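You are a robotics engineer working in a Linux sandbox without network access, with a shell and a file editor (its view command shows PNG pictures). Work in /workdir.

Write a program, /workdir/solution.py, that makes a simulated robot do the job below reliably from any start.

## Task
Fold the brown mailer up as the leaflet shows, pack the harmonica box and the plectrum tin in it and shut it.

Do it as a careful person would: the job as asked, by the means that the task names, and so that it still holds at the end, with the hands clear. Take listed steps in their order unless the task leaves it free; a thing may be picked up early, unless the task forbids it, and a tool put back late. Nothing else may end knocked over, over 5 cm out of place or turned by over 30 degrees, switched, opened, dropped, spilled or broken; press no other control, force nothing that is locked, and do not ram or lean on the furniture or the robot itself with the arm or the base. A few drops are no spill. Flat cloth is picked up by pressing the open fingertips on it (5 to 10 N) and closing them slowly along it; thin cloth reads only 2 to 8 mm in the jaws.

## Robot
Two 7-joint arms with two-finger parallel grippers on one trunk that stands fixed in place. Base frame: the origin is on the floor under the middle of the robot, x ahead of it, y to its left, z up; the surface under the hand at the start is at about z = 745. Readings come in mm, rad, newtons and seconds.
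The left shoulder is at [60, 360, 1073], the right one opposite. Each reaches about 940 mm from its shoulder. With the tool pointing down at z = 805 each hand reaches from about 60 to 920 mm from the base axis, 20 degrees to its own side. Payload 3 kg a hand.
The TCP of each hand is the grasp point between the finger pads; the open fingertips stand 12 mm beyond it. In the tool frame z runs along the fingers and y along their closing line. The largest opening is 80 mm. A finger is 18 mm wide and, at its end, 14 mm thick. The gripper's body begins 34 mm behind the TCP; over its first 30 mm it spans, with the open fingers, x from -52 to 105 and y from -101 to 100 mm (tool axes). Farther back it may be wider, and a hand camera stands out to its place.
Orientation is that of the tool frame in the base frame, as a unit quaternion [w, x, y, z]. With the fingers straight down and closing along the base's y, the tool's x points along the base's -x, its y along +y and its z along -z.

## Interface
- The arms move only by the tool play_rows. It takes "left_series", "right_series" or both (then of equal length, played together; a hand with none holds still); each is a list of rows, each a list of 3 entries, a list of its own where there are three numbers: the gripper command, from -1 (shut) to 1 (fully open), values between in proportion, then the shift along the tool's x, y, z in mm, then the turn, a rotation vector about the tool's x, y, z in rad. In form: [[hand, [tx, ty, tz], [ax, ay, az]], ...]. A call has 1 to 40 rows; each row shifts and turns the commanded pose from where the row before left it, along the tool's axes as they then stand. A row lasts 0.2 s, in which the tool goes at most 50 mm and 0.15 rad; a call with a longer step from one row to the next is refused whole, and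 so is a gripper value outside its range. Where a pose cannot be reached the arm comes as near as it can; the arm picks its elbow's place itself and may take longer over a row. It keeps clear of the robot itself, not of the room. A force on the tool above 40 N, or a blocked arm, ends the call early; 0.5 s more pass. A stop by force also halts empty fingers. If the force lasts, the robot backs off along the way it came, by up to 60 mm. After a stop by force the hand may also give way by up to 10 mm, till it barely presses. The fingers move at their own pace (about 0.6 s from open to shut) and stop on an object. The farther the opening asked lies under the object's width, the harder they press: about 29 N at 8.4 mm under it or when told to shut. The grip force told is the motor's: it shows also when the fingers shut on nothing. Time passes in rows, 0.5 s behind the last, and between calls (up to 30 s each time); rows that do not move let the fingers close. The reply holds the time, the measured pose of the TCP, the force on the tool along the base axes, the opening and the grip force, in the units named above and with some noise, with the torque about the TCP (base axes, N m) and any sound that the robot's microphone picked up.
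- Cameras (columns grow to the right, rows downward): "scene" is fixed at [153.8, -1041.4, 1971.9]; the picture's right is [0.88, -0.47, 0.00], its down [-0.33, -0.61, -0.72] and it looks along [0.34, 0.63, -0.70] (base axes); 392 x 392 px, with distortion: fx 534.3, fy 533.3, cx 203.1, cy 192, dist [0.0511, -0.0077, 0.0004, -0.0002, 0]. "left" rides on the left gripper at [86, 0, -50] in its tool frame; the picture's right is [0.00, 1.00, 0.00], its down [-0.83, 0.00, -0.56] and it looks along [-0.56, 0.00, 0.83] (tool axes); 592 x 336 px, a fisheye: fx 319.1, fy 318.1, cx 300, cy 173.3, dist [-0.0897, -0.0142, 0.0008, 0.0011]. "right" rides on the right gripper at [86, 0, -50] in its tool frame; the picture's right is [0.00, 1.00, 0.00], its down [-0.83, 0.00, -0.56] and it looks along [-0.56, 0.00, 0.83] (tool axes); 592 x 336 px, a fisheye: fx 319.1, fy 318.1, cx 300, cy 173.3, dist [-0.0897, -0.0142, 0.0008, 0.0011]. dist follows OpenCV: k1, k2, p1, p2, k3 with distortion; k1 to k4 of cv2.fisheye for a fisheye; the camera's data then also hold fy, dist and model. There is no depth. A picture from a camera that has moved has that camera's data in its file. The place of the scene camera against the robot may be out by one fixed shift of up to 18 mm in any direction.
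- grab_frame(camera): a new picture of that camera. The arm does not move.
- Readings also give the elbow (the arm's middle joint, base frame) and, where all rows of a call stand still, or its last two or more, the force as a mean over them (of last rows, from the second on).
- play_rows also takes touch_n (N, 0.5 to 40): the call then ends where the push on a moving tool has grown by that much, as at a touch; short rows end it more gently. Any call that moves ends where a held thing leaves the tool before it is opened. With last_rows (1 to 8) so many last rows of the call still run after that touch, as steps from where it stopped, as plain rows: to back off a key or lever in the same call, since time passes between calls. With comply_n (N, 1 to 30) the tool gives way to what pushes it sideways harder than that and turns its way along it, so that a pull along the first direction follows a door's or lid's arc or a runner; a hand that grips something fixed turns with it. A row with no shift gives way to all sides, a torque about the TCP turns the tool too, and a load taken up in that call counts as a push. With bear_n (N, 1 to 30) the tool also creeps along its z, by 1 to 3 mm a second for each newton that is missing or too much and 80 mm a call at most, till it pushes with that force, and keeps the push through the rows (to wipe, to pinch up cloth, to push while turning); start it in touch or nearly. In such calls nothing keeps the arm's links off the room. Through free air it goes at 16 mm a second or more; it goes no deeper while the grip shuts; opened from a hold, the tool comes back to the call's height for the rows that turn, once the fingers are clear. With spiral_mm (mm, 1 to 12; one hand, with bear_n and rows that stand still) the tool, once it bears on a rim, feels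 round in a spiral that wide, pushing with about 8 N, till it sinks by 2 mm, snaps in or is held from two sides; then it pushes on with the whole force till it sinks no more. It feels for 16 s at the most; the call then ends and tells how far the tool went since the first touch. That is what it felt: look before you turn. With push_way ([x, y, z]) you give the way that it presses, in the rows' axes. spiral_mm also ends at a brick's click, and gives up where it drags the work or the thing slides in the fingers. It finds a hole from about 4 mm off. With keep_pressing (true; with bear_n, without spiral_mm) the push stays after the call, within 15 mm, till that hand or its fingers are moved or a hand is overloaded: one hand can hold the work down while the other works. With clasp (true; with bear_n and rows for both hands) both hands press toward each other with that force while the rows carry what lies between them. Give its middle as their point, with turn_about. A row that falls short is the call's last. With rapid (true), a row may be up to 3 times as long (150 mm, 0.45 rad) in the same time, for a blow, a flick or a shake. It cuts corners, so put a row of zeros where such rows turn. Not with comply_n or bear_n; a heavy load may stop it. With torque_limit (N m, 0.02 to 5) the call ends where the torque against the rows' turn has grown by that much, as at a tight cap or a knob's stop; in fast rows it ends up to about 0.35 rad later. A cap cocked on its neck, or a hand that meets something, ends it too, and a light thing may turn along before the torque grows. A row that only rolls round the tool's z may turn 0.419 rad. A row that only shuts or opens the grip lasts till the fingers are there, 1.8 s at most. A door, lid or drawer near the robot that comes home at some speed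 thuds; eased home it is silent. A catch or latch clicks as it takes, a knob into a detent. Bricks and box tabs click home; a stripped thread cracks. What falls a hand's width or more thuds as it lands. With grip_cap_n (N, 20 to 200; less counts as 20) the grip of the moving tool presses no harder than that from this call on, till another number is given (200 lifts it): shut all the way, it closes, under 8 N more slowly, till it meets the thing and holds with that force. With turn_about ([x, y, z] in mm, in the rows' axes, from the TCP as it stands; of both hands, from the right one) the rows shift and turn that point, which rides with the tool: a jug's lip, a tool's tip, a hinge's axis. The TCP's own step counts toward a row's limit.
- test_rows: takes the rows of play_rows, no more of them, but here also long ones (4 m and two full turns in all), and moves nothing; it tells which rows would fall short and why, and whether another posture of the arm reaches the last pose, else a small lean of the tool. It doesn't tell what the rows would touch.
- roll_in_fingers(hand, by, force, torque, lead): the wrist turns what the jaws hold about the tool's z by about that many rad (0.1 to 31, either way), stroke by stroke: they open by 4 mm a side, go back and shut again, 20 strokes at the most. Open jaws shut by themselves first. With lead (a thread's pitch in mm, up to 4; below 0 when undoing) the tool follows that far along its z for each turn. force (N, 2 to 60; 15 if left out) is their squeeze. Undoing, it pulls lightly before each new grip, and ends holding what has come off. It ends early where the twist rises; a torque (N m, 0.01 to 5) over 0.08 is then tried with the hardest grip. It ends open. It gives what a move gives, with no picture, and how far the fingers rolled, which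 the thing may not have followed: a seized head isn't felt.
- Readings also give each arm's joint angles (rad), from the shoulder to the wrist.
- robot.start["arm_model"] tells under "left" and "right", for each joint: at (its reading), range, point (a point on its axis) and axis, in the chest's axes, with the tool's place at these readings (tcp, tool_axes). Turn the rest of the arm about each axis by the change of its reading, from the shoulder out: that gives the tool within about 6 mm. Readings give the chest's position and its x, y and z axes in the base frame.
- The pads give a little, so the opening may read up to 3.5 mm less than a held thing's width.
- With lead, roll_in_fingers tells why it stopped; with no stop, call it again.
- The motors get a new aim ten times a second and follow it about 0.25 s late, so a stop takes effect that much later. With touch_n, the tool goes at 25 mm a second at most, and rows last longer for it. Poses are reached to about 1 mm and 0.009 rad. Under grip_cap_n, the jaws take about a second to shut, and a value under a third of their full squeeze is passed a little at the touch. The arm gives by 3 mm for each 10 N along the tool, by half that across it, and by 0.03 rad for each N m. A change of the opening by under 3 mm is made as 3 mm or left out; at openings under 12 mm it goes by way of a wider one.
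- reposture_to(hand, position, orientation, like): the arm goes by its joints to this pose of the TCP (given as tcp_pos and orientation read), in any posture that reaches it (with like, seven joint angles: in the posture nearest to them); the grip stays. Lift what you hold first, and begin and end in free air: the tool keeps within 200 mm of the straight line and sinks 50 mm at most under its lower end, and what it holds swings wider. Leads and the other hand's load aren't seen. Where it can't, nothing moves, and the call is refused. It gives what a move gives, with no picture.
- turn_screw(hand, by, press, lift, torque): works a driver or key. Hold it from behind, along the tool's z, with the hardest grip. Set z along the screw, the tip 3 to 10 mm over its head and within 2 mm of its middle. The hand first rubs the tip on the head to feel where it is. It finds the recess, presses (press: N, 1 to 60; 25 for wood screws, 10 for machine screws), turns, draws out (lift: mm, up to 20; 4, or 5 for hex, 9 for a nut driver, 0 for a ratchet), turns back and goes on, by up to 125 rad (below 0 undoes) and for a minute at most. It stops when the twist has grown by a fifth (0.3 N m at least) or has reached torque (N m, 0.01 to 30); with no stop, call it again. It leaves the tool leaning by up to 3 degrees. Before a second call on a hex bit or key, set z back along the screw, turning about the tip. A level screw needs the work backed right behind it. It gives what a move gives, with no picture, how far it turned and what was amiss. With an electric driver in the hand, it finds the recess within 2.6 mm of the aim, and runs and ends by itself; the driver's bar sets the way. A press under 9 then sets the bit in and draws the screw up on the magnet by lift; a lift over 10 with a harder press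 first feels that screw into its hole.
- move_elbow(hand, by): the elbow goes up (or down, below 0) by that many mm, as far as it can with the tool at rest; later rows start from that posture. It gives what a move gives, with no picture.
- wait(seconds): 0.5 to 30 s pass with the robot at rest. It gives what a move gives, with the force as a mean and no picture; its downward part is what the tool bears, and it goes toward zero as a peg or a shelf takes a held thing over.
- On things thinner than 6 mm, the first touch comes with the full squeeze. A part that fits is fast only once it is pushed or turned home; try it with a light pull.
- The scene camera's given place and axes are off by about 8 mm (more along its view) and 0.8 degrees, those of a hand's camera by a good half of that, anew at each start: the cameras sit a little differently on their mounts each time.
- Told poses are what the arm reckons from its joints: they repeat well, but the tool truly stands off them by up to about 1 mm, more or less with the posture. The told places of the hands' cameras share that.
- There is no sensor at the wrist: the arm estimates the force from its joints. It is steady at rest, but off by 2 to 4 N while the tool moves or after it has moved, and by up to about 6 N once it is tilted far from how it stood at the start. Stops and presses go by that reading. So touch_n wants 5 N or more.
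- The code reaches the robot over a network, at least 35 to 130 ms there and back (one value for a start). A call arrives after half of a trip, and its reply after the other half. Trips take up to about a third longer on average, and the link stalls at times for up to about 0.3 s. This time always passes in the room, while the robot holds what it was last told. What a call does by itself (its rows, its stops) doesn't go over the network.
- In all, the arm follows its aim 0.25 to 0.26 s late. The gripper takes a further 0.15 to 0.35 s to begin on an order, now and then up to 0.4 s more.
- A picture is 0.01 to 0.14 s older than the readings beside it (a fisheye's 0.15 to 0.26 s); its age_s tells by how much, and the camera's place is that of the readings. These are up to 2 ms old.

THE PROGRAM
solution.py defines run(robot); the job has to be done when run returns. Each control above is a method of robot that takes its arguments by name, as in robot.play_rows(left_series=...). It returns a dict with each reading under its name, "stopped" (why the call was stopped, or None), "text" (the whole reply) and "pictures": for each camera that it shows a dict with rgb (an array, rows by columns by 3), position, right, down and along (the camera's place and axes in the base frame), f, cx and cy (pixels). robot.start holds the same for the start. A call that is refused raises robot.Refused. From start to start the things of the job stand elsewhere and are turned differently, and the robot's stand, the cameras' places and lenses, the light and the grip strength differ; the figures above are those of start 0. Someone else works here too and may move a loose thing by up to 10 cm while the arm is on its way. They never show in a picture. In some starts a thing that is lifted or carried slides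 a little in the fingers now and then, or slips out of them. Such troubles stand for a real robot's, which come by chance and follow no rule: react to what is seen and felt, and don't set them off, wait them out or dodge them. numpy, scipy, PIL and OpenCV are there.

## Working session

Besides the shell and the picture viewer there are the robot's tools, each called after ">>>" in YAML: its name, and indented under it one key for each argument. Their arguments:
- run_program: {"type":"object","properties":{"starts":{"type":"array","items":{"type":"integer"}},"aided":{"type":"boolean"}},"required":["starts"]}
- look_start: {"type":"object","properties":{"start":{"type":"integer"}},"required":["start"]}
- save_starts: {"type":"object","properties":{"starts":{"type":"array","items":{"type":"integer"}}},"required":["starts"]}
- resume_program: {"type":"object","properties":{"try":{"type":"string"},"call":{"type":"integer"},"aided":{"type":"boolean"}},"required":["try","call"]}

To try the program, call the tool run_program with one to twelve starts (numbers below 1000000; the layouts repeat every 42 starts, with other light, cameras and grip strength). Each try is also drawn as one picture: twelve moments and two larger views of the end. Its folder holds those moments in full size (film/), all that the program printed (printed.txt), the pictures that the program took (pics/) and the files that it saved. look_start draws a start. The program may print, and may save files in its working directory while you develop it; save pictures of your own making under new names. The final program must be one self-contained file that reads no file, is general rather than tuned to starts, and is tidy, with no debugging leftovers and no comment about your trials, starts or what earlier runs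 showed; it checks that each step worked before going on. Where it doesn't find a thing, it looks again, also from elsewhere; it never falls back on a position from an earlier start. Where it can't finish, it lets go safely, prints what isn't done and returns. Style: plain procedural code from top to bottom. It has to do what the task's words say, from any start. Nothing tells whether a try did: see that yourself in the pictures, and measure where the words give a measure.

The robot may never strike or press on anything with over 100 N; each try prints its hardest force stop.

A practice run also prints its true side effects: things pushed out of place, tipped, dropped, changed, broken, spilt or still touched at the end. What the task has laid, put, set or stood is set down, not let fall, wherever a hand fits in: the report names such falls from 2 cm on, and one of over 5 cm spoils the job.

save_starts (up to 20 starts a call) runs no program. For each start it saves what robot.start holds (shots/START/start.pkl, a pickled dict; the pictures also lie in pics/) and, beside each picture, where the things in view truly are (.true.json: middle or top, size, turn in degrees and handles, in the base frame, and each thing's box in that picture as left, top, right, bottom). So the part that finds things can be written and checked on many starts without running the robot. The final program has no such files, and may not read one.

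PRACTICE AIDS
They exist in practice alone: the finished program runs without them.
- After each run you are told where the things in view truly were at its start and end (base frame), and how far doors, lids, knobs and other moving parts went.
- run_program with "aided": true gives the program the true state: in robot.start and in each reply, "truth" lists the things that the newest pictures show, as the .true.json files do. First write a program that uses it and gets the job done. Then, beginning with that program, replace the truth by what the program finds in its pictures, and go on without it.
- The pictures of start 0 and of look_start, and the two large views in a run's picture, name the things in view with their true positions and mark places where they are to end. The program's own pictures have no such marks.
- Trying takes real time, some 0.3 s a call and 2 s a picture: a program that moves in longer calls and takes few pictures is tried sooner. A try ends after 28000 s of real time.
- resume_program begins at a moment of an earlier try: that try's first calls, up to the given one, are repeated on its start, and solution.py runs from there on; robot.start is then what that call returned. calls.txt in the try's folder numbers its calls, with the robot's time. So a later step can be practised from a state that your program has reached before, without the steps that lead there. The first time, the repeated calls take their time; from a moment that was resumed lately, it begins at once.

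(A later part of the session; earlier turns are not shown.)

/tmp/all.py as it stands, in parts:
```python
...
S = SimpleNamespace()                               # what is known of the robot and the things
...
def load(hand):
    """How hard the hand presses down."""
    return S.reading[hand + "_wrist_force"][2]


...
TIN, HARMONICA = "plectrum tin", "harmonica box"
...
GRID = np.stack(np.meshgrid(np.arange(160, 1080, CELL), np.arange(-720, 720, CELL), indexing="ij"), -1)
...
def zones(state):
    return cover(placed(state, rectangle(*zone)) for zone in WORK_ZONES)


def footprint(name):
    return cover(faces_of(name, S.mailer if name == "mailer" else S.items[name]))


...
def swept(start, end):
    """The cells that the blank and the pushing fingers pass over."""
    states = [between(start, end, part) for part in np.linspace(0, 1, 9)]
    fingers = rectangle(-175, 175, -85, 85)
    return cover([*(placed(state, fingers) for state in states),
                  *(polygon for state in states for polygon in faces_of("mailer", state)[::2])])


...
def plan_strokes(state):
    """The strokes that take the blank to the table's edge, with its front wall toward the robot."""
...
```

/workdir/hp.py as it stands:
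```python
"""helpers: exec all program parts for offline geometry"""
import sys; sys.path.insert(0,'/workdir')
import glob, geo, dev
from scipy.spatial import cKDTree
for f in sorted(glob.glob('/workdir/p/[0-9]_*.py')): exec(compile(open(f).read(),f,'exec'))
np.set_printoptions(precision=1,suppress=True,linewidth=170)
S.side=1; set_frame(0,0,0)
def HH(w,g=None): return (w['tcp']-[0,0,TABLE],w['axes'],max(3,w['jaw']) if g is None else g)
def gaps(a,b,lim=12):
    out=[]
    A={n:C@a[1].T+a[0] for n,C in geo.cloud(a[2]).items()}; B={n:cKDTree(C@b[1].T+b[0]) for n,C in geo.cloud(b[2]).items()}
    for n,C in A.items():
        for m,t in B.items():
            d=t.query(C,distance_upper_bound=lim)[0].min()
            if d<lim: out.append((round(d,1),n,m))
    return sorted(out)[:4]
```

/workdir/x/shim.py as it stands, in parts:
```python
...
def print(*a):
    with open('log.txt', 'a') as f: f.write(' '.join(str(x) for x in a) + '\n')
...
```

```bash
cd /workdir && ./rc 048_start140 150 186 | cut -c1-200; cat runs/048_start140/calls.txt | sed -n 150,175p | cut -c1-150
```

```text
frame [480.   1. 745.] -91.0
150 334s l(-190,-35,250)w80 r(195,-2,5)w70 F-3,-2,16 M0,0,2 y-91 t0 L=7 lfe=80 rbe=88 F=53 B=59 rfe=79 lbe=88
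153 343s l(-61,-62,28)w11 r(195,-2,5)w70 F-2,-1,16 M0,1,2 y-91 t0 F=74
154 345s l(-61,-61,21)w10 r(195,-2,5)w70 F-2,-1,16 M0,1,2 y-91 t0 
155 347s l(-61,-59,22)w3 r(195,-2,5)w70 F-1,-1,15 M0,1,2 y-91 t0 F=81
156 351s l(-61,-59,22)w3 r(280,-1,150)w70 M0,0,2 y-91 t0 
158 357s l(-62,-59,21)w3 F0,-2,6 r(36,47,240)w80 M0,0,2 y-91 t0 B=91
159 360s l(-61,-57,23)w3 F0,-1,7 r(35,47,240)w80 M0,-1,3 y-91 t1 L=9 F=92
160 364s l(-61,-57,24)w3 F0,-1,7 r(259,-2,179)w80 M0,-1,3 y-91 t1 
161 367s l(-61,-57,24)w3 F0,-1,7 r(190,-31,250)w80 M0,-1,3 y-91 t1 
164 374s l(-67,-57,29)w3 F1,-2,7 r(241,-6,32)w0 M-2,-1,25 y-91 t15 lo=15
165 375s l(-67,-57,29)w3 F0,-2,8 r(214,-6,23)w0 M-3,-1,24 y-91 t15 ro=-3
166 377s l(-61,-57,24)w3 F-1,-2,7 r(214,-6,23)w0 M1,-1,3 y-91 t1 lo=1 ro=11 rt=12 ri=11
167 379s l(-61,-56,24)w3 F1,0,7 r(101,-6,111)w0 M0,-1,3 y-91 t1 L=7 rfe=89 lbe=85 ro=82 ri=6
168 381s l(-61,-57,24)w3 F0,-1,8 r(122,-4,99)w46 M0,-1,3 y-91 t1 B=89
169 384s l(-61,-57,23)w3 F0,-2,7 r(70,0,34)w42 M0,-1,2 y-91 t1 ro=89 rt=74 ri=62
170 386s l(-61,-57,23)w3 F1,-1,7 r(75,1,31)w34 M0,0,2 y-91 t1 ri=73
171 387s l(-61,-57,24)w3 F1,-2,7 r(79,0,28)w27 M0,-1,3 y-91 t1 ri=84
172 388s l(-60,-57,24)w3 F1,-2,7 r(83,0,27)w18 F-5,0,3 M1,-1,3 y-91 t1 ri=96
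173 389s l(-61,-57,23)w3 F0,-1,6 r(87,1,26)w32 M1,-1,3 y-91 t1 
174 391s l(-60,-57,24)w3 F4,-1,5 r(89,0,27)w13 F-7,1,3 M2,-1,3 y-91 t1 rt=63 ri=117
175 393s l(-60,-57,24)w3 F3,-1,6 r(86,0,24)w9 M1,-1,2 y-91 t1 rt=60 ri=120
176 396s l(-61,-57,22)w3 r(86,0,24)w9 F3,-5,25 M1,-1,2 y-91 t0 
177 397s l(-61,-57,23)w3 F1,0,7 r(87,0,27)w32 M0,-1,3 y-91 t1 ri=107
178 399s l(-60,-57,24)w3 F2,0,7 r(88,0,27)w13 F-7,1,3 M2,-1,3 y-91 t1 ri=120
179 401s l(-60,-57,23)w3 F3,1,7 r(86,0,24)w9 F-4,-1,4 M1,-1,2 y-91 t1 
180 404s l(-61,-57,22)w3 r(86,0,23)w9 F2,-6,30 M1,-1,2 y-91 t0 
181 405s l(-61,-57,23)w3 F2,0,7 r(87,1,26)w32 M1,-1,2 y-91 t1 rt=63 ri=105
182 407s l(-59,-57,24)w3 F5,0,6 r(89,0,25)w13 F-7,0,3 M2,-1,3 y-91 t1 ri=118
183 409s l(-60,-57,23)w3 F3,-1,6 r(86,0,24)w9 M1,-1,2 y-91 t1 rt=60 ri=120
184 412s l(-61,-57,22)w3 r(86,0,23)w9 F2,-6,32 M1,-1,2 y-91 t0 
185 414s l(-61,-57,23)w3 r(86,1,24)w30 M1,0,3 y-91 t1 rt=68 ri=100
186 416s l(-61,-57,23)w3 r(222,-3,150)w30 M1,-1,3 y-91 t1 rt=41
150 333.7 s play_rows
151 333.7 s grab_frame
152 338.2 s reposture_to
153 343.2 s play_rows
154 344.8 s play_rows
155 346.8 s play_rows
156 350.9 s play_rows
157 352.0 s reposture_to
158 357.3 s play_rows
159 359.7 s play_rows
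160 364.0 s play_rows
161 367.3 s play_rows
162 367.3 s grab_frame
163 371.8 s reposture_to
164 373.7 s play_rows
165 374.9 s play_rows
166 376.6 s play_rows
167 379.4 s play_rows
168 380.8 s play_rows
169 384.2 s play_rows
170 385.5 s play_rows
171 386.7 s play_rows
172 387.8 s play_rows
173 389.2 s play_rows
174 390.9 s play_rows
175 393.4 s play_rows
```

```bash
cd /workdir && ls runs | sed -n 38,75p | tr '\n' ' '; for r in 033 034 035 036; do for d in runs/${r}_*; do echo == $d; cut -c1-170 $d/log.txt | tail -32; done; done
```

```text
024_start198 025_start198 026_start198 027_start198 028_start198 029_start198 030_start198 031_start198 032_start198 033_start198 034_start198 035_start198 036_start198 037_start198 038_start198 039_start198 040_start198 041_start53 041_start56 041_start64 041_start69 041_start70 041_start81 042_start106 042_start110 042_start123 042_start72 042_start86 042_start95 043_start106 044_start106 045_start106 046_start106 047_start86 048_start128 048_start133 048_start137 048_start140 == runs/033_start198
left_gripper_force: 23.1
left_joint angles: [0.314, 0.405, 0.356, 2.543, 0.386, 0.138, -1.353]
left_elbow: [237.1, 271.9, 1333.0]
right_tcp_pos: [469.2, -80.8, 779.5]
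right_orientation: [0.008, 0.017, 1.0, -0.002]
right_wrist_force: [-3.5, -0.9, 17.6]
right_mean force: [-3.29, -1.04, 17.53]
right_wrist_torque: [-0.05, -0.08, -0.23]
right_grip_width: 9.6
right_gripper_force: 15.0
right_joint angles: [0.709, 0.436, -0.093, 2.391, 0.091, 0.307, 0.574]
right_elbow: [222.9, -230.0, 1324.9]
right joints allow a turn about the tool's z of: [0.524, -5.061]
chest position: [-0.4, -0.1, 1073.0]
chest axes: [[1.0, 0.0, 0.0004], [0.0, 1.0, 0.0], [-0.0004, 0.0, 1.0]]
heard: click, click
['stopped', 'text', 'time_s', 'left_tcp_pos', 'left_orientation', 'left_wrist_force', 'left_mean force', 'left_wrist_torque', 'left_grip_width', 'left_gripper_force', 'le
1 202s open |r F-1,-1,7 elb271,-229 > rt=86 ri=94
['time_s: 202.3', "right joints allow a turn about the tool's z of: [0.524, -5.061]", 'chest position: [-0.2, -0.1, 1073.0]', 'chest axes: [[1.0, 0.0, 0.0002], [0.0, 1.0,
2 205s up |r F-1,1,-1 e1,0,-4 > L=4
3 207s top 70 |r F0,-1,5 e0,0,-3 > 
['time_s: 207.0', "right joints allow a turn about the tool's z of: [1.571, -5.061]", 'chest position: [-0.1, -0.1, 1073.0]', 'chest axes: [[1.0, 0.0, 0.0001], [0.0, 1.0,
4 208s top 66 |r F0,-4,13 > 
['time_s: 208.4', "right joints allow a turn about the tool's z of: [1.396, -5.061]", 'chest position: [-0.3, -0.1, 1073.0]', 'chest axes: [[1.0, 0.0, 0.0003], [0.0, 1.0,
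5 210s top 64 |r F2,-5,18 > 
['time_s: 209.6', "right joints allow a turn about the tool's z of: [1.396, -5.061]", 'chest position: [-0.4, -0.1, 1073.0]', 'chest axes: [[1.0, 0.0, 0.0004], [0.0, 1.0,
6 211s top 62 |r F3,-6,23 e0,0,4 > rt=89 ri=90
['time_s: 210.8', "right joints allow a turn about the tool's z of: [1.222, -5.061]", 'chest position: [-0.5, -0.1, 1073.0]', 'chest axes: [[1.0, 0.0, 0.0005], [0.0, 1.0,
7 212s top 60 |r F3,-7,25 e0,0,6 > 
['time_s: 211.9', "right joints allow a turn about the tool's z of: [1.222, -5.061]", 'chest position: [-0.6, -0.2, 1073.1]', 'chest axes: [[1.0, 0.0, 0.0006], [0.0, 1.0,
8 214s off |r F0,-1,-1 e0,0,-5 > 
#### end probe 1 t=213.5 F=91 B=88 lfe=78 rfe=90 lbe=88 rbe=90 ro=90 rt=90 ri=89 L=4
== runs/034_start198
0 194s pinch 23 |r F-4,-2,9 e-3,0,4 w18.7 elb270,-233 > F=91 B=84 lfe=78 rfe=90 lbe=89 rbe=89 ro=89 rt=86 ri=80
1 198s pinch 21 |r F3,-4,11 e1,1,4 w9.1 elb270,-231 > rt=70 ri=110
   !! ['stopped in row 2 (right hand): the force on the tool passed its limit at 40 N (the readings are from']
2 200s stopped palm 18 |r F1,0,0 e2,0,4 elb270,-229 > 
STOP stopped in row 2 (right hand): the force on the tool passed 
== runs/035_start198
0 195s lean |r F-5,-1,3 elb270,-239 > F=91 B=84 lfe=78 lbe=89 ro=89 rt=90 ri=73 L=6
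1 197s pinch |r F-3,-4,7 e-2,0,3 w15.1 elb270,-243 > rt=68 ri=112 M2,1,1 y0 t0
2 200s upright |r F0,-1,1 > ri=109
3 202s palm 16 g14 |r F2,-4,15 e0,1,6 > 
4 204s palm 16 g4 |r F5,-6,18 e0,1,6 w9.8 > ri=110
5 206s palm 16 g14 |r F1,-1,0 e1,1,6 > 
6 208s palm 14 g14 |r F5,-3,19 e0,1,8 > 
7 210s palm 14 g4 |r F4,-3,21 e0,1,8 w10.1 > 
8 212s palm 14 g14 |r F0,0,0 e1,1,8 > rt=72 ri=107
   !! ['heard: click, click']
9 214s palm 12 g14 |r F2,-3,20 e-1,1,9 > rt=83 ri=96
10 217s off |r F0,1,0 > B=88 L=4
#### end latch 1 t=216.9 F=91 B=88 lfe=78 lbe=87 ro=90 rt=84 ri=95 L=4
11 219s F free |l F0,-2,1 > 
#### end free_f 1 t=222.7 F=91 B=88 lfe=78 lbe=87 ro=90 rt=84 ri=95 L=4 T=1
   home left [-0.1 -0.1  0.2  2.6  0.   0.6  0.1] [ 120.   343.9 1393.9] 1.0s
   home right [ 0.2 -0.2  0.1  2.7  0.   0.7  0.3] [  84.1 -348.  1398.1] 1.1s
12 229s at F |r F1,0,1 > 
13 231s grip |r F1,0,1 w2.9 > L=6 M-1,-1,5 y0 t5
14 233s F92 |r F0,-2,1 w2.9 > 
#### end hold_f2 -1 t=232.8 F=91 B=88 lfe=78 lbe=87 ro=90 rt=84 ri=95 L=6 T=1
15 235s tilt |l F0,-3,0 |r F1,1,2 w2.9 >  M3,0,23 y0 t15
16 236s under |l F-2,-3,0 >  M2,0,23 y0 t14
17 238s down |r F3,-1,2 w2.9 > lo=10 lt=10 li=9
18 239s up 45 |l F-1,-2,-1 > lfe=86 lo=35
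19 241s up 90 |l F-1,-2,-1 > lfe=89 lbe=89 lo=84 lt=7 li=6
#### end roll_up -1 t=241.3 F=91 B=88 lfe=89 lbe=89 lo=84 lt=7 li=6 ro=90 rt=84 ri=95 L=6 T=1
20 244s over 45 |l F-11,-2,12 e-4,4,5 > lo=90 lt=16 li=13 L=9 lw=8 M6,3,0 y-4 t0
21 246s over 90 |l F-16,-5,30 e-6,5,14 > B=83 lt=45 L=21 lw=35 rw=-2 M16,11,1 y-12 t0
   !! ['stopped in row 2 (left hand): the force on the tool passed its limit at 47 N (the readings are from ']
22 247s stopped over 120 |l F-4,-1,12 e-8,9,36 > B=85 li=7 L=17 lw=31 M18,13,1 y-12 t0
STOP stopped in row 2 (left hand): the force on the tool passed i
== runs/036_start198
0 235s tilt |l F0,-4,0 |r F2,1,2 > F=91 B=88 lfe=78 lbe=87 ro=90 rt=84 ri=95 L=6 M15,-1,0 y2 t0
1 236s under |l F-2,-3,2 >  M15,-1,1 y2 t0
2 238s down |r F1,-1,7 w2.9 >  M7,1,0 y-1 t0
3 239s up 45 |l F-1,-1,0 >  M7,1,1 y0 t0
4 241s up 90 |l F-1,-2,0 >  M7,1,1 y0 t0
#### end roll_up -1 t=241.3 F=91 B=88 lfe=78 lbe=87 ro=90 rt=84 ri=95 L=6 T=1
5 244s over 45 |l F-1,-3,1 > 
6 246s over 90 |l F-1,-1,0 > 
7 248s over 120 |l F-1,-3,12 e0,1,5 > 
8 250s over 135 |l F-2,0,1 elb250,-261 > 
9 251s close 34 |l F-1,0,0 elb241,-261 > 
10 253s close 26 |l F1,-1,0 elb241,-261 > lfe=75
11 254s close 18 |l F0,-1,-1 elb242,-261 > 
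#### end roll_over -1 t=253.7 F=91 B=88 lfe=75 lbe=88 ro=90 rt=84 ri=95 L=4 T=1
12 256s lean |l F0,-1,0 elb235,-260 > lfe=69
13 257s pinch |l F2,-1,1 w7.0 elb238,-261 > lfe=71
   !! ['stopped in row 5 (left hand): the held thing left the tool; the commanded pose is now the measured o']
14 259s upright |l F0,-1,1 > lfe=69
15 262s palm |l F0,-1,1 > lfe=67
16 263s lean |l F1,-1,0 elb236,-260 > lfe=64 lbe=89
17 265s pinch |l F3,-2,3 w6.7 elb238,-261 > 
   !! ['stopped in row 5 (left hand): the held thing left the tool; the commanded pose is now the measured o']
18 266s upright |l F2,-1,0 > 
19 269s palm |l F0,-9,21 e1,-1,9 > B=91
20 270s lean |l F0,-1,0 elb234,-261 > B=90 lfe=61 lbe=89
21 272s pinch |l F3,-1,1 w6.7 elb236,-261 > 
   !! ['stopped in row 5 (left hand): the held thing left the tool; the commanded pose is now the measured o']
22 273s upright |l F1,0,0 > 
23 276s palm |l F-2,-8,24 e2,0,10 > B=91 lbe=92 L=2
24 279s off |l F0,0,0 > B=89 lbe=89 L=4
STOP no click
```

```bash
cd /workdir && for d in runs/032_* runs/037_*; do echo == $d; grep -v '^\[\|^left_\|^right_' $d/log.txt | cut -c1-150 | tail -48; done; head -c 1500 runs/033_start198/log.txt; python3 -c "
import json,glob
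for f in ['start0/pics/000_scene.json']: print(list(json.load(open(f))))
import pickle
r=pickle.load(open('runs/048_start140/rec.pkl','rb'))[-1]['T']
for k in ('right wall top','right inner wall','brown mailer'): print(r[k])
print(list(r))"
```

```text
== runs/032_start198
0 117s behind |l F0,-1,0 > F=52 B=59 rfe=87 rbe=83
1 120s ear 60 |l F-2,0,0 > B=79 lbe=59
2 122s ear 120 |l F-1,-1,0 > B=68 lbe=122 L=6
3 124s ear 176 |l F0,-2,1 elb296,-166 > B=55 lbe=172
4 130s ear off |l F0,0,0 elb346,-166 > lbe=89
#### end ear_b -1 t=129.5 F=52 B=55 rfe=87 lbe=89 rbe=83 L=6
5 132s before |l F0,-1,0 elb264,-166 > 
6 135s ear 60 |l F-1,-2,1 elb322,-164 > F=69 lfe=56
7 136s ear 120 |l F-1,-1,1 elb292,-164 > F=56 lfe=124
8 138s ear 150 |l F0,-1,0 elb261,-164 > F=54 lfe=154
9 141s ear off |l F0,-1,0 elb335,-164 > lfe=78
#### end ear_f -1 t=141.0 F=54 B=55 lfe=78 rfe=87 lbe=89 rbe=83 L=6
   home left [ 0.  -0.1  0.2  2.6  0.   0.7  0.2] [  97.1  343.  1397.1] 1.8s
10 148s at F |l F0,-2,1 elb261,-163 > F=76
11 149s r34 |l F-2,-1,1 elb259,-163 > 
12 150s r32 |l F0,-2,1 elb260,-163 > 
13 151s r30 |l F0,-3,4 elb259,-163 > 
14 153s grip |l F0,2,2 w2.9 elb258,-163 > F=81
   home right [ 0.  -0.1  0.2  2.7  0.   0.6  0.2] [ 105.  -344.1 1396. ] 2.9s
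15 166s B up |r F2,1,1 > B=90
16 167s F92 |l F0,-1,4 w2.9 > F=91
17 171s B off |r F-1,0,0 > B=84
#### end hold_f 1 t=171.3 F=91 B=84 lfe=78 rfe=87 lbe=89 rbe=83 L=6 T=1
18 173s tilt |l F1,-3,7 w2.9 |r F1,0,1 > lo=14 M-3,0,22 y-1 t14
19 174s under |r F1,1,1 >  M-3,0,22 y-1 t14
20 176s down |l F0,-1,7 w2.9 > lo=1 ro=15 rt=8 ri=7
21 178s up 45 |r F1,0,1 > ro=37
22 180s up 90 |r F1,1,1 > rfe=89 rbe=88 ro=85 rt=7 ri=6
#### end roll_up 1 t=179.9 F=91 B=83 lfe=78 rfe=89 lbe=89 rbe=88 ro=85 rt=7 ri=6 L=6 T=1
23 183s over 45 |r F2,1,3 > rbe=90 ro=90 rt=28 ri=14
24 185s over 90 |r F1,1,3 > rt=71 ri=12
25 186s over 120 |r F1,-1,3 > rt=83 ri=31
26 188s over 135 |r F0,1,2 elb272,-237 > rt=88 ri=43
27 189s close 34 |r F-1,0,1 elb272,-229 > rt=90 ri=56
28 190s close 26 |r F1,1,1 elb272,-230 > ri=64
29 192s close 18 |r F-1,-1,0 w20.2 elb272,-233 > rt=89 ri=75
30 194s pinch |r F-1,-2,3 w15.8 elb271,-236 > rt=78 ri=92 M2,0,1 y0 t0
31 195s ease |r F-1,-1,2 w16.1 elb271,-232 > 
32 197s palm 24 |r F1,-1,8 e-1,0,4 w16.1 elb272,-232 > 
33 198s palm 22 |r F-2,-2,9 e-1,0,5 w16.3 elb271,-231 > 
34 199s palm 20 |r F-2,-2,10 e-1,0,5 w16.6 elb271,-231 > 
35 201s pinch |r F3,-2,11 e1,0,5 w9.4 elb272,-231 > rt=70 ri=110
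36 202s open |r F0,0,0 elb271,-231 > 
37 205s off |r F-1,0,0 > 
38 207s F free |l F-1,-1,1 > F=82
#### end roll_over 1 t=207.1 F=82 B=83 lfe=78 rfe=90 lbe=89 rbe=90 ro=90 rt=70 ri=109 L=6 T=1
== runs/037_start198
0 235s tilt |l F0,-3,0 |r F1,1,6 w2.9 > F=91 B=88 lfe=78 lbe=87 rbe=90 ro=90 rt=84 ri=95 L=6 M3,1,22 y0 t14
1 236s under |l F-3,-3,1 > lo=-3 M3,1,22 y0 t14
2 238s down |r F5,-3,6 w2.9 > lo=10 lt=11 li=10
3 239s up 45 |l F-1,-2,0 > lfe=86 lo=35 M0,2,1 y0 t0
4 241s up 90 |l F-1,-2,0 > lfe=89 lbe=89 lo=85 lt=7 li=6
#### end roll_up -1 t=241.3 F=91 B=88 lfe=89 lbe=89 rbe=90 lo=85 lt=7 li=6 ro=90 rt=84 ri=95 L=6
5 244s over 45 |l F-2,-1,2 > lo=90 lt=30 li=14
6 246s over 90 |l F-2,-2,2 > lt=75 li=11
7 248s over 120 |l F0,-2,2 elb255,-260 > lt=99 li=14
8 249s over 135 |l F0,-2,1 elb244,-260 > li=32
9 251s close 34 |l F1,-1,3 elb234,-260 > li=46
10 252s close 26 |l F1,-1,2 elb235,-260 > li=56
11 253s close 18 |l F3,-2,2 w21.8 elb236,-260 > lt=98 li=64
#### end roll_over -1 t=253.1 F=91 B=88 lfe=90 lbe=89 rbe=90 lo=89 lt=98 li=64 ro=90 rt=84 ri=95 L=6
12 256s lean |l F5,-1,4 e2,1,2 elb227,-260 > 
13 258s pinch |l F1,-4,11 e1,1,3 w13.2 elb229,-260 > lt=72 li=108
14 260s upright |l F-2,-3,11 e-1,1,3 w9.4 > lt=71 li=109
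   !! ['heard: click, click']
15 263s palm |l F-1,-3,17 e-1,2,6 w9.6 elb258,-261 > lt=81 li=99
16 266s off |l F0,-1,0 > L=4
#### end latch -1 t=265.7 F=91 B=89 lfe=90 lbe=90 rbe=90 lo=90 lt=81 li=98 ro=90 rt=84 ri=95 L=4
   !! ['heard: click, click']
0 201s pinch |r F1,-3,18 e0,0,3 w9.6 elb271,-230 > F=91 B=87 lfe=78 rfe=90 lbe=88 rbe=90 ro=90 rt=80 ri=100
time_s: 200.9
left_tcp_pos: [415.5, 71.1, 778.5]
left_orientation: [0.06, 0.716, 0.69, -0.085]
left_wrist_force: [-0.9, -3.6, 7.2]
left_mean force: [-0.87, -2.67, 6.1]
left_wrist_torque: [0.45, -0.3, 0.05]
left_grip_width: 2.9
left_gripper_force: 23.1
left_joint angles: [0.314, 0.405, 0.356, 2.543, 0.386, 0.138, -1.353]
left_elbow: [237.1, 271.9, 1333.0]
right_tcp_pos: [469.2, -80.8, 779.5]
right_orientation: [0.008, 0.017, 1.0, -0.002]
right_wrist_force: [-3.5, -0.9, 17.6]
right_mean force: [-3.29, -1.04, 17.53]
right_wrist_torque: [-0.05, -0.08, -0.23]
right_grip_width: 9.6
right_gripper_force: 15.0
right_joint angles: [0.709, 0.436, -0.093, 2.391, 0.091, 0.307, 0.574]
right_elbow: [222.9, -230.0, 1324.9]
right joints allow a turn about the tool's z of: [0.524, -5.061]
chest position: [-0.4, -0.1, 1073.0]
chest axes: [[1.0, 0.0, 0.0004], [0.0, 1.0, 0.0], [-0.0004, 0.0, 1.0]]
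heard: click, click
['stopped', 'text', 'time_s', 'left_tcp_pos', 'left_orientation', 'left_wrist_force', 'left_mean force', 'left_wrist_torque', 'left_grip_width', 'left_gripper_force', 'left_joint angles', 'left_elbow', 'right_tcp_pos', 'right_orientation', 'right_wrist_force', 'right_mean force', 'right_wrist_torque', 'right_grip_width', 'right_gripper_force', 'right_joint angles', 'right_elbow', "right joints allow a turn about the tool's z of", 'chest position', ['position', 'right', 'down', 'along', 'f', 'cx', 'cy', 'fy', 'dist', 'model', 'age_s']
{'name': 'brown mailer right wall top', 'centre': [477.0, -127.0, 801.0], 'moves': 'turns', 'axis': [-1.0, 0.02, 0.02], 'pivot': [477.0, -127.0, 797.0], 'now': 41.1, 'shut_open': [90.0, 0.0]}
{'name': 'brown mailer right inner wall', 'centre': [479.0, -75.0, 783.0], 'handles': [[479.0, -70.0, 761.0]], 'moves': 'turns', 'axis': [-1.0, 0.02, 0.01], 'pivot': [479.0, -83.0, 813.0], 'now': 99.5, 'shut_open': [90.0, 0.0]}
{'name': 'brown mailer', 'centre': [479.0, 0.0, 748.0], 'size': [176.0, 113.0, 3.0], 'yaw': -91.0, 'tilt': 1, 'foot_top_z': [745.0, 750.0]}
['brown mailer', 'harmonica box', 'inside', 'plectrum tin', 'right lid wing', 'tuck flap', 'lid', 'left front ear', 'right back ear', 'front wall', 'back wall', 'reel nut', 'reel table', 'left lid wing', 'left outer wall', 'right front ear', 'left back ear', 'left wall top', 'left inner wall', 'right outer wall', 'right wall top', 'empty reel', 'guide roller', 'leaflet', 'roller cap', 'right inner wall', 'playback head', 'erase head']
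```

```bash
cd /workdir && cat > /tmp/q.py <<'E'
import pickle,glob
for d in sorted(glob.glob('runs/048*')):
    rec=pickle.load(open(d+'/rec.pkl','rb'))
    B=[(e['T']['back wall']['now'],e['T']['lid']['now'],e['T']['tuck flap']['now']) for e in rec if 'back wall' in e['T']]
    i=max(range(len(B)),key=lambda k:B[k][0]); print(d[-3:],B[i-2:i+2])
E
python3 /tmp/q.py; ./rc 048_start165 210 222 | cut -c1-170;  ./rc 048_start140 38 52 | cut -c1-170; grep -n '!!' runs/048_start{140,324}/log.txt | cut -c1-150; grep -n 'push to\|blank\|edge' runs/048_start140/log.txt
```

```text
frame [471. -67. 745.] -90.0
210 400s l(-56,10,109)w80 r(135,139,130)w80 M0,0,2 y-90 t0 B=22
211 403s l(-185,-31,249)w80 r(194,-30,249)w80 M0,0,2 y-90 t0 
216 414s l(-37,101,5)w80 r(41,-128,110)w60 M0,4,22 y-90 t21 L=6
217 415s l(-37,101,5)w80 r(40,-91,50)w60 M0,4,22 y-90 t21 
218 418s l(-218,40,139)w80 r(40,-90,50)w60 M0,1,12 y-90 t11 
219 420s l(-218,41,140)w80 r(40,-90,50)w5 M2,15,14 y-90 t13 F=13 B=24
220 422s l(-218,40,140)w80 r(41,-58,47)w5 F2,-7,15 M2,31,1 y-90 t0 F=56
222 426s l(-218,41,140)w80 r(41,-46,54)w30 M3,44,1 y-89 t0 F=32
frame [531.  37. 745.] 16.0
39 72s l(151,80,7)w0 r(-155,-79,7)w0 M0,0,1 y16 t0 
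40 74s l(151,80,0)w0 r(-155,-79,0)w0 F-1,0,7 M0,0,1 y16 t0 
42 77s l(148,77,107)w0 r(-152,-76,0)w0 M-2,0,2 y16 t0 
43 79s l(148,77,107)w0 r(-152,-76,108)w0 M-2,0,2 y16 t0 
46 85s l(21,191,300)w80 r(-83,-174,300)w80 M-2,0,2 y16 t0 
49 89s l(151,80,7)w0 r(-156,-79,7)w0 M-2,0,2 y16 t0 
50 92s l(150,79,0)w0 F-1,1,7 r(-156,-79,0)w0 F-1,0,8 M-2,0,2 y16 t0 
52 95s l(147,78,108)w0 r(-154,-77,0)w0 M-2,1,2 y16 t0 
runs/048_start140/log.txt:9:   !! call 14 ['stopped in row 4 (right hand): the force on the tool changed by as much as was asked; the commanded pose n
runs/048_start140/log.txt:15:   !! call 30 ['stopped in row 4 (left hand): the force on the tool changed by as much as was asked; the commanded pose n
runs/048_start140/log.txt:18:   !! call 41 ['stopped in row 4 (right hand): the force on the tool passed its limit at 40 N ']
runs/048_start140/log.txt:21:   !! call 51 ['stopped in row 4 (right hand): the force on the tool passed its limit at 40 N ']
runs/048_start324/log.txt:13:   !! call 29 ['stopped in row 4 (left hand): the held thing left the tool; the commanded pose is now the measured one']
runs/048_start324/log.txt:24:   !! call 69 ['stopped in row 13 (left hand): the force on the tool passed its limit at 40 N ']
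runs/048_start324/log.txt:50:   !! call 157 ['stopped in row 5 (right hand): the held thing left the tool; the commanded pose is now the measured one'
runs/048_start324/log.txt:51:   !! call 161 ['stopped in row 5 (right hand): the held thing left the tool; the commanded pose is now the measured one'
2:      blank [532.  42.  16.] 2.3,4.3,0.3
3:      edge 328 place [478, 0, -90] -1.3,0.2,0.3
11:      blank [529.  37.  16.] -1.9,0.5,0.2
17:      blank [529.  37.  16.] -1.9,0.4,0.3
20:      blank [528.  36.  16.] -0.8,0.5,0.1
23:      blank [528.  37.  16.] -0.9,0.1,-0.0
24:      push to [493.  -0. -30.] (1, -1)
25:      blank [492.  -0. -30.] -1.1,-1.0,-0.1
26:      push to [493.  -0. -80.] (1, -1)
27:      blank [492.   0. -80.] -0.8,-1.9,-0.2
28:      push to [406.  -0. -90.] (1, 1)
29:      blank [405.   1. -90.] -0.6,-0.9,-0.3Traceback (most recent call last):
  File "/tmp/q.py", line 4, in <module>
    B=[(e['T']['back wall']['now'],e['T']['lid']['now'],e['T']['tuck flap']['now']) for e in rec if 'back wall' in e['T']]
                                   ~~~~~~^^^^^^^
KeyError: 'lid'
```

```bash
cd /workdir && cat > /tmp/q.py <<'E'
import pickle,glob
for d in sorted(glob.glob('runs/048*')):
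    rec=pickle.load(open(d+'/rec.pkl','rb'))
    B=[(e['T']['back wall']['now'],e['T']['lid']['now'],e['T']['tuck flap']['now']) for e in rec if all(k in e['T'] for k in ('lid','back wall','tuck flap'))]
    i=max(range(len(B)),key=lambda k:B[k][0]); print(d[-3:],B[i-2:i+2])
print(rec[-1]['T']['leaflet'])
E
python3 /tmp/q.py; head -12 runs/048_start165/log.txt | cut -c1-150; cat > /tmp/m.py <<'E'
exec(open('/workdir/hp.py').read())
import pickle
st=pickle.load(open('/workdir/runs/%s/states.pkl'%sys.argv[1],'rb'))[1]; vars(S).update(st)
print(S.items,S.mailer,S.place,S.edge,st['T'].get('leaflet'))
strokes=plan_strokes(S.mailer); ever=np.any([zones(S.place)]+[swept(a,b) for a,b,_ in strokes],0)
im=np.zeros(GRID.shape[:2]+(3,),np.uint8); im[S.top]=(60,120,60); im[ever]=im[ever]//2+60; im[S.clutter]=(0,0,200); im[footprint('mailer')]=(90,150,200); im[footprint(TIN)]=(0,100,255); im[footprint(HARMONICA)]=(255,50,50)
cv2.imwrite('/tmp/m.png',cv2.resize(im[::-1,::-1],None,fx=2,fy=2,interpolation=0))
E
python3 /tmp/m.py 048_start165
```

```text
128 [(22.0, -0.1, 1.3), (134.9, 9.6, 1.3), (138.0, 21.8, 2.9), (71.5, 7.2, 1.5)]
133 [(22.4, -0.2, 1.3), (135.1, 9.7, 1.3), (137.7, 22.0, 2.9), (71.7, 7.4, 1.5)]
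137 [(21.5, -0.4, 1.3), (135.0, 9.9, 1.3), (137.8, 21.8, 2.9), (71.6, 7.3, 1.5)]
140 [(21.8, -0.4, 1.3), (135.0, 9.9, 1.3), (137.8, 21.8, 3.0), (71.1, 7.3, 1.5)]
148 [(21.8, -0.2, 1.3), (134.8, 9.9, 1.3), (137.7, 21.8, 2.9), (71.4, 7.3, 1.5)]
152 [(21.7, -0.4, 1.3), (134.9, 9.7, 1.3), (137.8, 22.0, 2.9), (71.4, 7.3, 1.5)]
165 [(9.2, 6.9, 0.2), (9.2, 6.9, 0.2), (24.6, 6.9, 1.4), (24.6, 0.6, 1.4)]
324 [(21.6, -0.3, 1.3), (135.0, 9.4, 1.3), (137.9, 21.6, 2.8), (73.0, 7.1, 1.5)]
{'name': 'leaflet', 'centre': [850.0, 29.0, 878.0], 'size': [420.0, 193.0, 265.0], 'yaw': -91.0, 'tilt': 0, 'foot_top_z': [745.0, 1010.0]}
#### step 0 survey from call 0
      blank [ 444. -112.  -89.] -0.9,2.2,0.3
      edge 280 place [470, -70, -90] 0.3,-0.3,0.1
6 6s survey M113,-58,0 y1 t0
#### step 1 fold_end_walls from call 6
      item plec -1.3,-0.5,-0.2 true [765.0, -233.0, 754.0] 0
12 20s   pick plec |r w50.4 M113,-58,0 y1 t0
13 24s   carry |r w50.4 M113,-58,0 y1 t0
16 29s park plec M113,-58,0 y1 t0
      blank [ 441. -114.  -89.] 0.7,-0.7,0.1
   !! call 24 ['right hand : row 16 (row 16: the arm is stretched; short by 33.0 mm and 0.017 rad)']
Trouble while laying out: a move was cut short: out of reach
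{'plectrum tin': {'x': np.float64(762.8874169704244), 'y': np.float64(-233.1873033201891), 'z': 0, 'yaw': np.float64(1.2588284024409553), 'foot': np.float64(14.104170660565662)}, 'harmonica box': {'x': np.float64(639.9757739694569), 'y': np.float64(245.2704838516994), 'z': 0, 'yaw': np.float64(40.96648167957195), 'foot': np.float64(9.856082221272507)}} {'x': np.float64(441.6846293091971), 'y': np.float64(-113.34723959976881), 'yaw': np.float64(-88.91514407364413)} {'x': 470, 'y': -70, 'yaw': -90} 280.0 {'name': 'leaflet', 'centre': [837.0, 28.0, 878.0], 'size': [420.0, 193.0, 265.0], 'yaw': -86.0, 'tilt': 0, 'foot_top_z': [745.0, 1010.0]}
```

View /tmp/m.png

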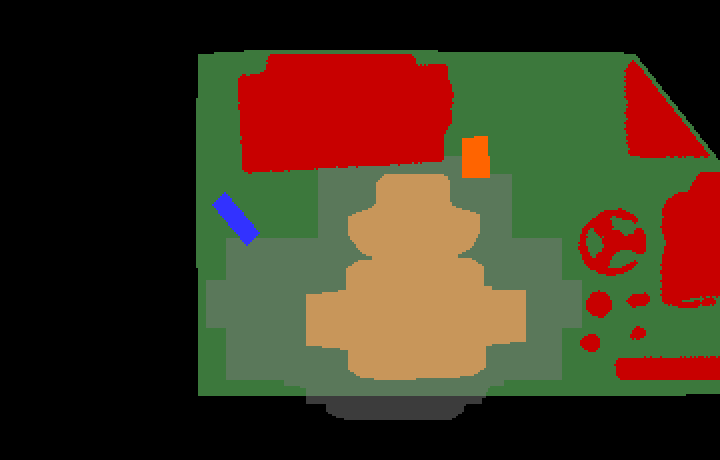

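```bash
cd /workdir && ls runs/048_start165 runs/048_start165/film | head -40; python3 -c "
import pickle
L=pickle.load(open('layouts.pkl','rb'))
for k,v in L[39].items():
    if 'size' in v: print(k,v['centre'],v['size'],v.get('yaw'))
print(pickle.load(open('tables.pkl','rb')))"
```

```text
runs/048_start165:
calls.txt
film
film.png
log.txt
pics
printed.txt
rec.pkl
solution.py
states.pkl
views.pkl

runs/048_start165/film:
00_0s.png
01_25s.png
02_51s.png
03_80s.png
04_102s.png
05_130s.png
06_165s.png
07_209s.png
08_263s.png
09_325s.png
10_403s.png
11_498s.png
brown mailer [442.0, -113.0, 746.0] [176.0, 113.0, 3.0] -89.0
harmonica box [641.0, 246.0, 756.0] [105.0, 34.0, 22.0] 41.0Traceback (most recent call last):
  File "<string>", line 5, in <module>
    if 'size' in v: print(k,v['centre'],v['size'],v.get('yaw'))
                            ~^^^^^^^^^^
KeyError: 'centre'
```

```bash
cd /workdir && python3 -c "
import pickle
L=pickle.load(open('layouts.pkl','rb'))
for k,v in L[39].items():
    if 'size' in v and 'centre' in v: print(k,v['centre'],v['size'],v.get('yaw'))
print(pickle.load(open('tables.pkl','rb')))"
```

```text
brown mailer [442.0, -113.0, 746.0] [176.0, 113.0, 3.0] -89.0
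harmonica box [641.0, 246.0, 756.0] [105.0, 34.0, 22.0] 41.0
plectrum tin [765.0, -233.0, 754.0] [79.0, 51.0, 19.0] 1.0
reel table [465.0, -470.0, 752.0] [54.0, 54.0, 14.0] -90.0
empty reel [590.0, -502.0, 750.0] [127.0, 125.0, 11.0] -90.0
reel nut [390.0, -455.0, 752.0] [27.0, 27.0, 15.0] -90.0
{0: (430.0, 325.0), 1: (330, 375), 2: (430.0, 375.0), 3: (280, 475), 4: (380.0, 325.0), 5: (330, 425), 6: (380.0, 325.0), 7: (380.0, 425.0), 8: (280, 425), 9: (380.0, 425.0), 10: (380, 325), 11: (330.0, 425.0), 12: (380.0, 425.0), 13: (330.0, 325.0), 14: (330, 375), 15: (330, 375), 16: (380, 425), 17: (430.0, 325.0), 18: (380.0, 325.0), 19: (430.0, 375.0), 20: (380.0, 425.0), 21: (280.0, 275.0), 22: (480.0, 275.0), 23: (330, 325), 24: (430.0, 375.0), 25: (380.0, 425.0), 26: (280, 475), 27: (380, 475), 28: (380, 375), 29: (430.0, 275.0), 30: (280.0, 375.0), 31: (430.0, 375.0), 32: (330, 475), 33: (380.0, 375.0), 34: (330, 325), 35: (380.0, 425.0), 36: (430.0, 425.0), 37: (380.0, 375.0), 38: (330.0, 425.0), 39: (280.0, 325.0), 40: (430.0, 275.0), 41: (280.0, 275.0)}
```

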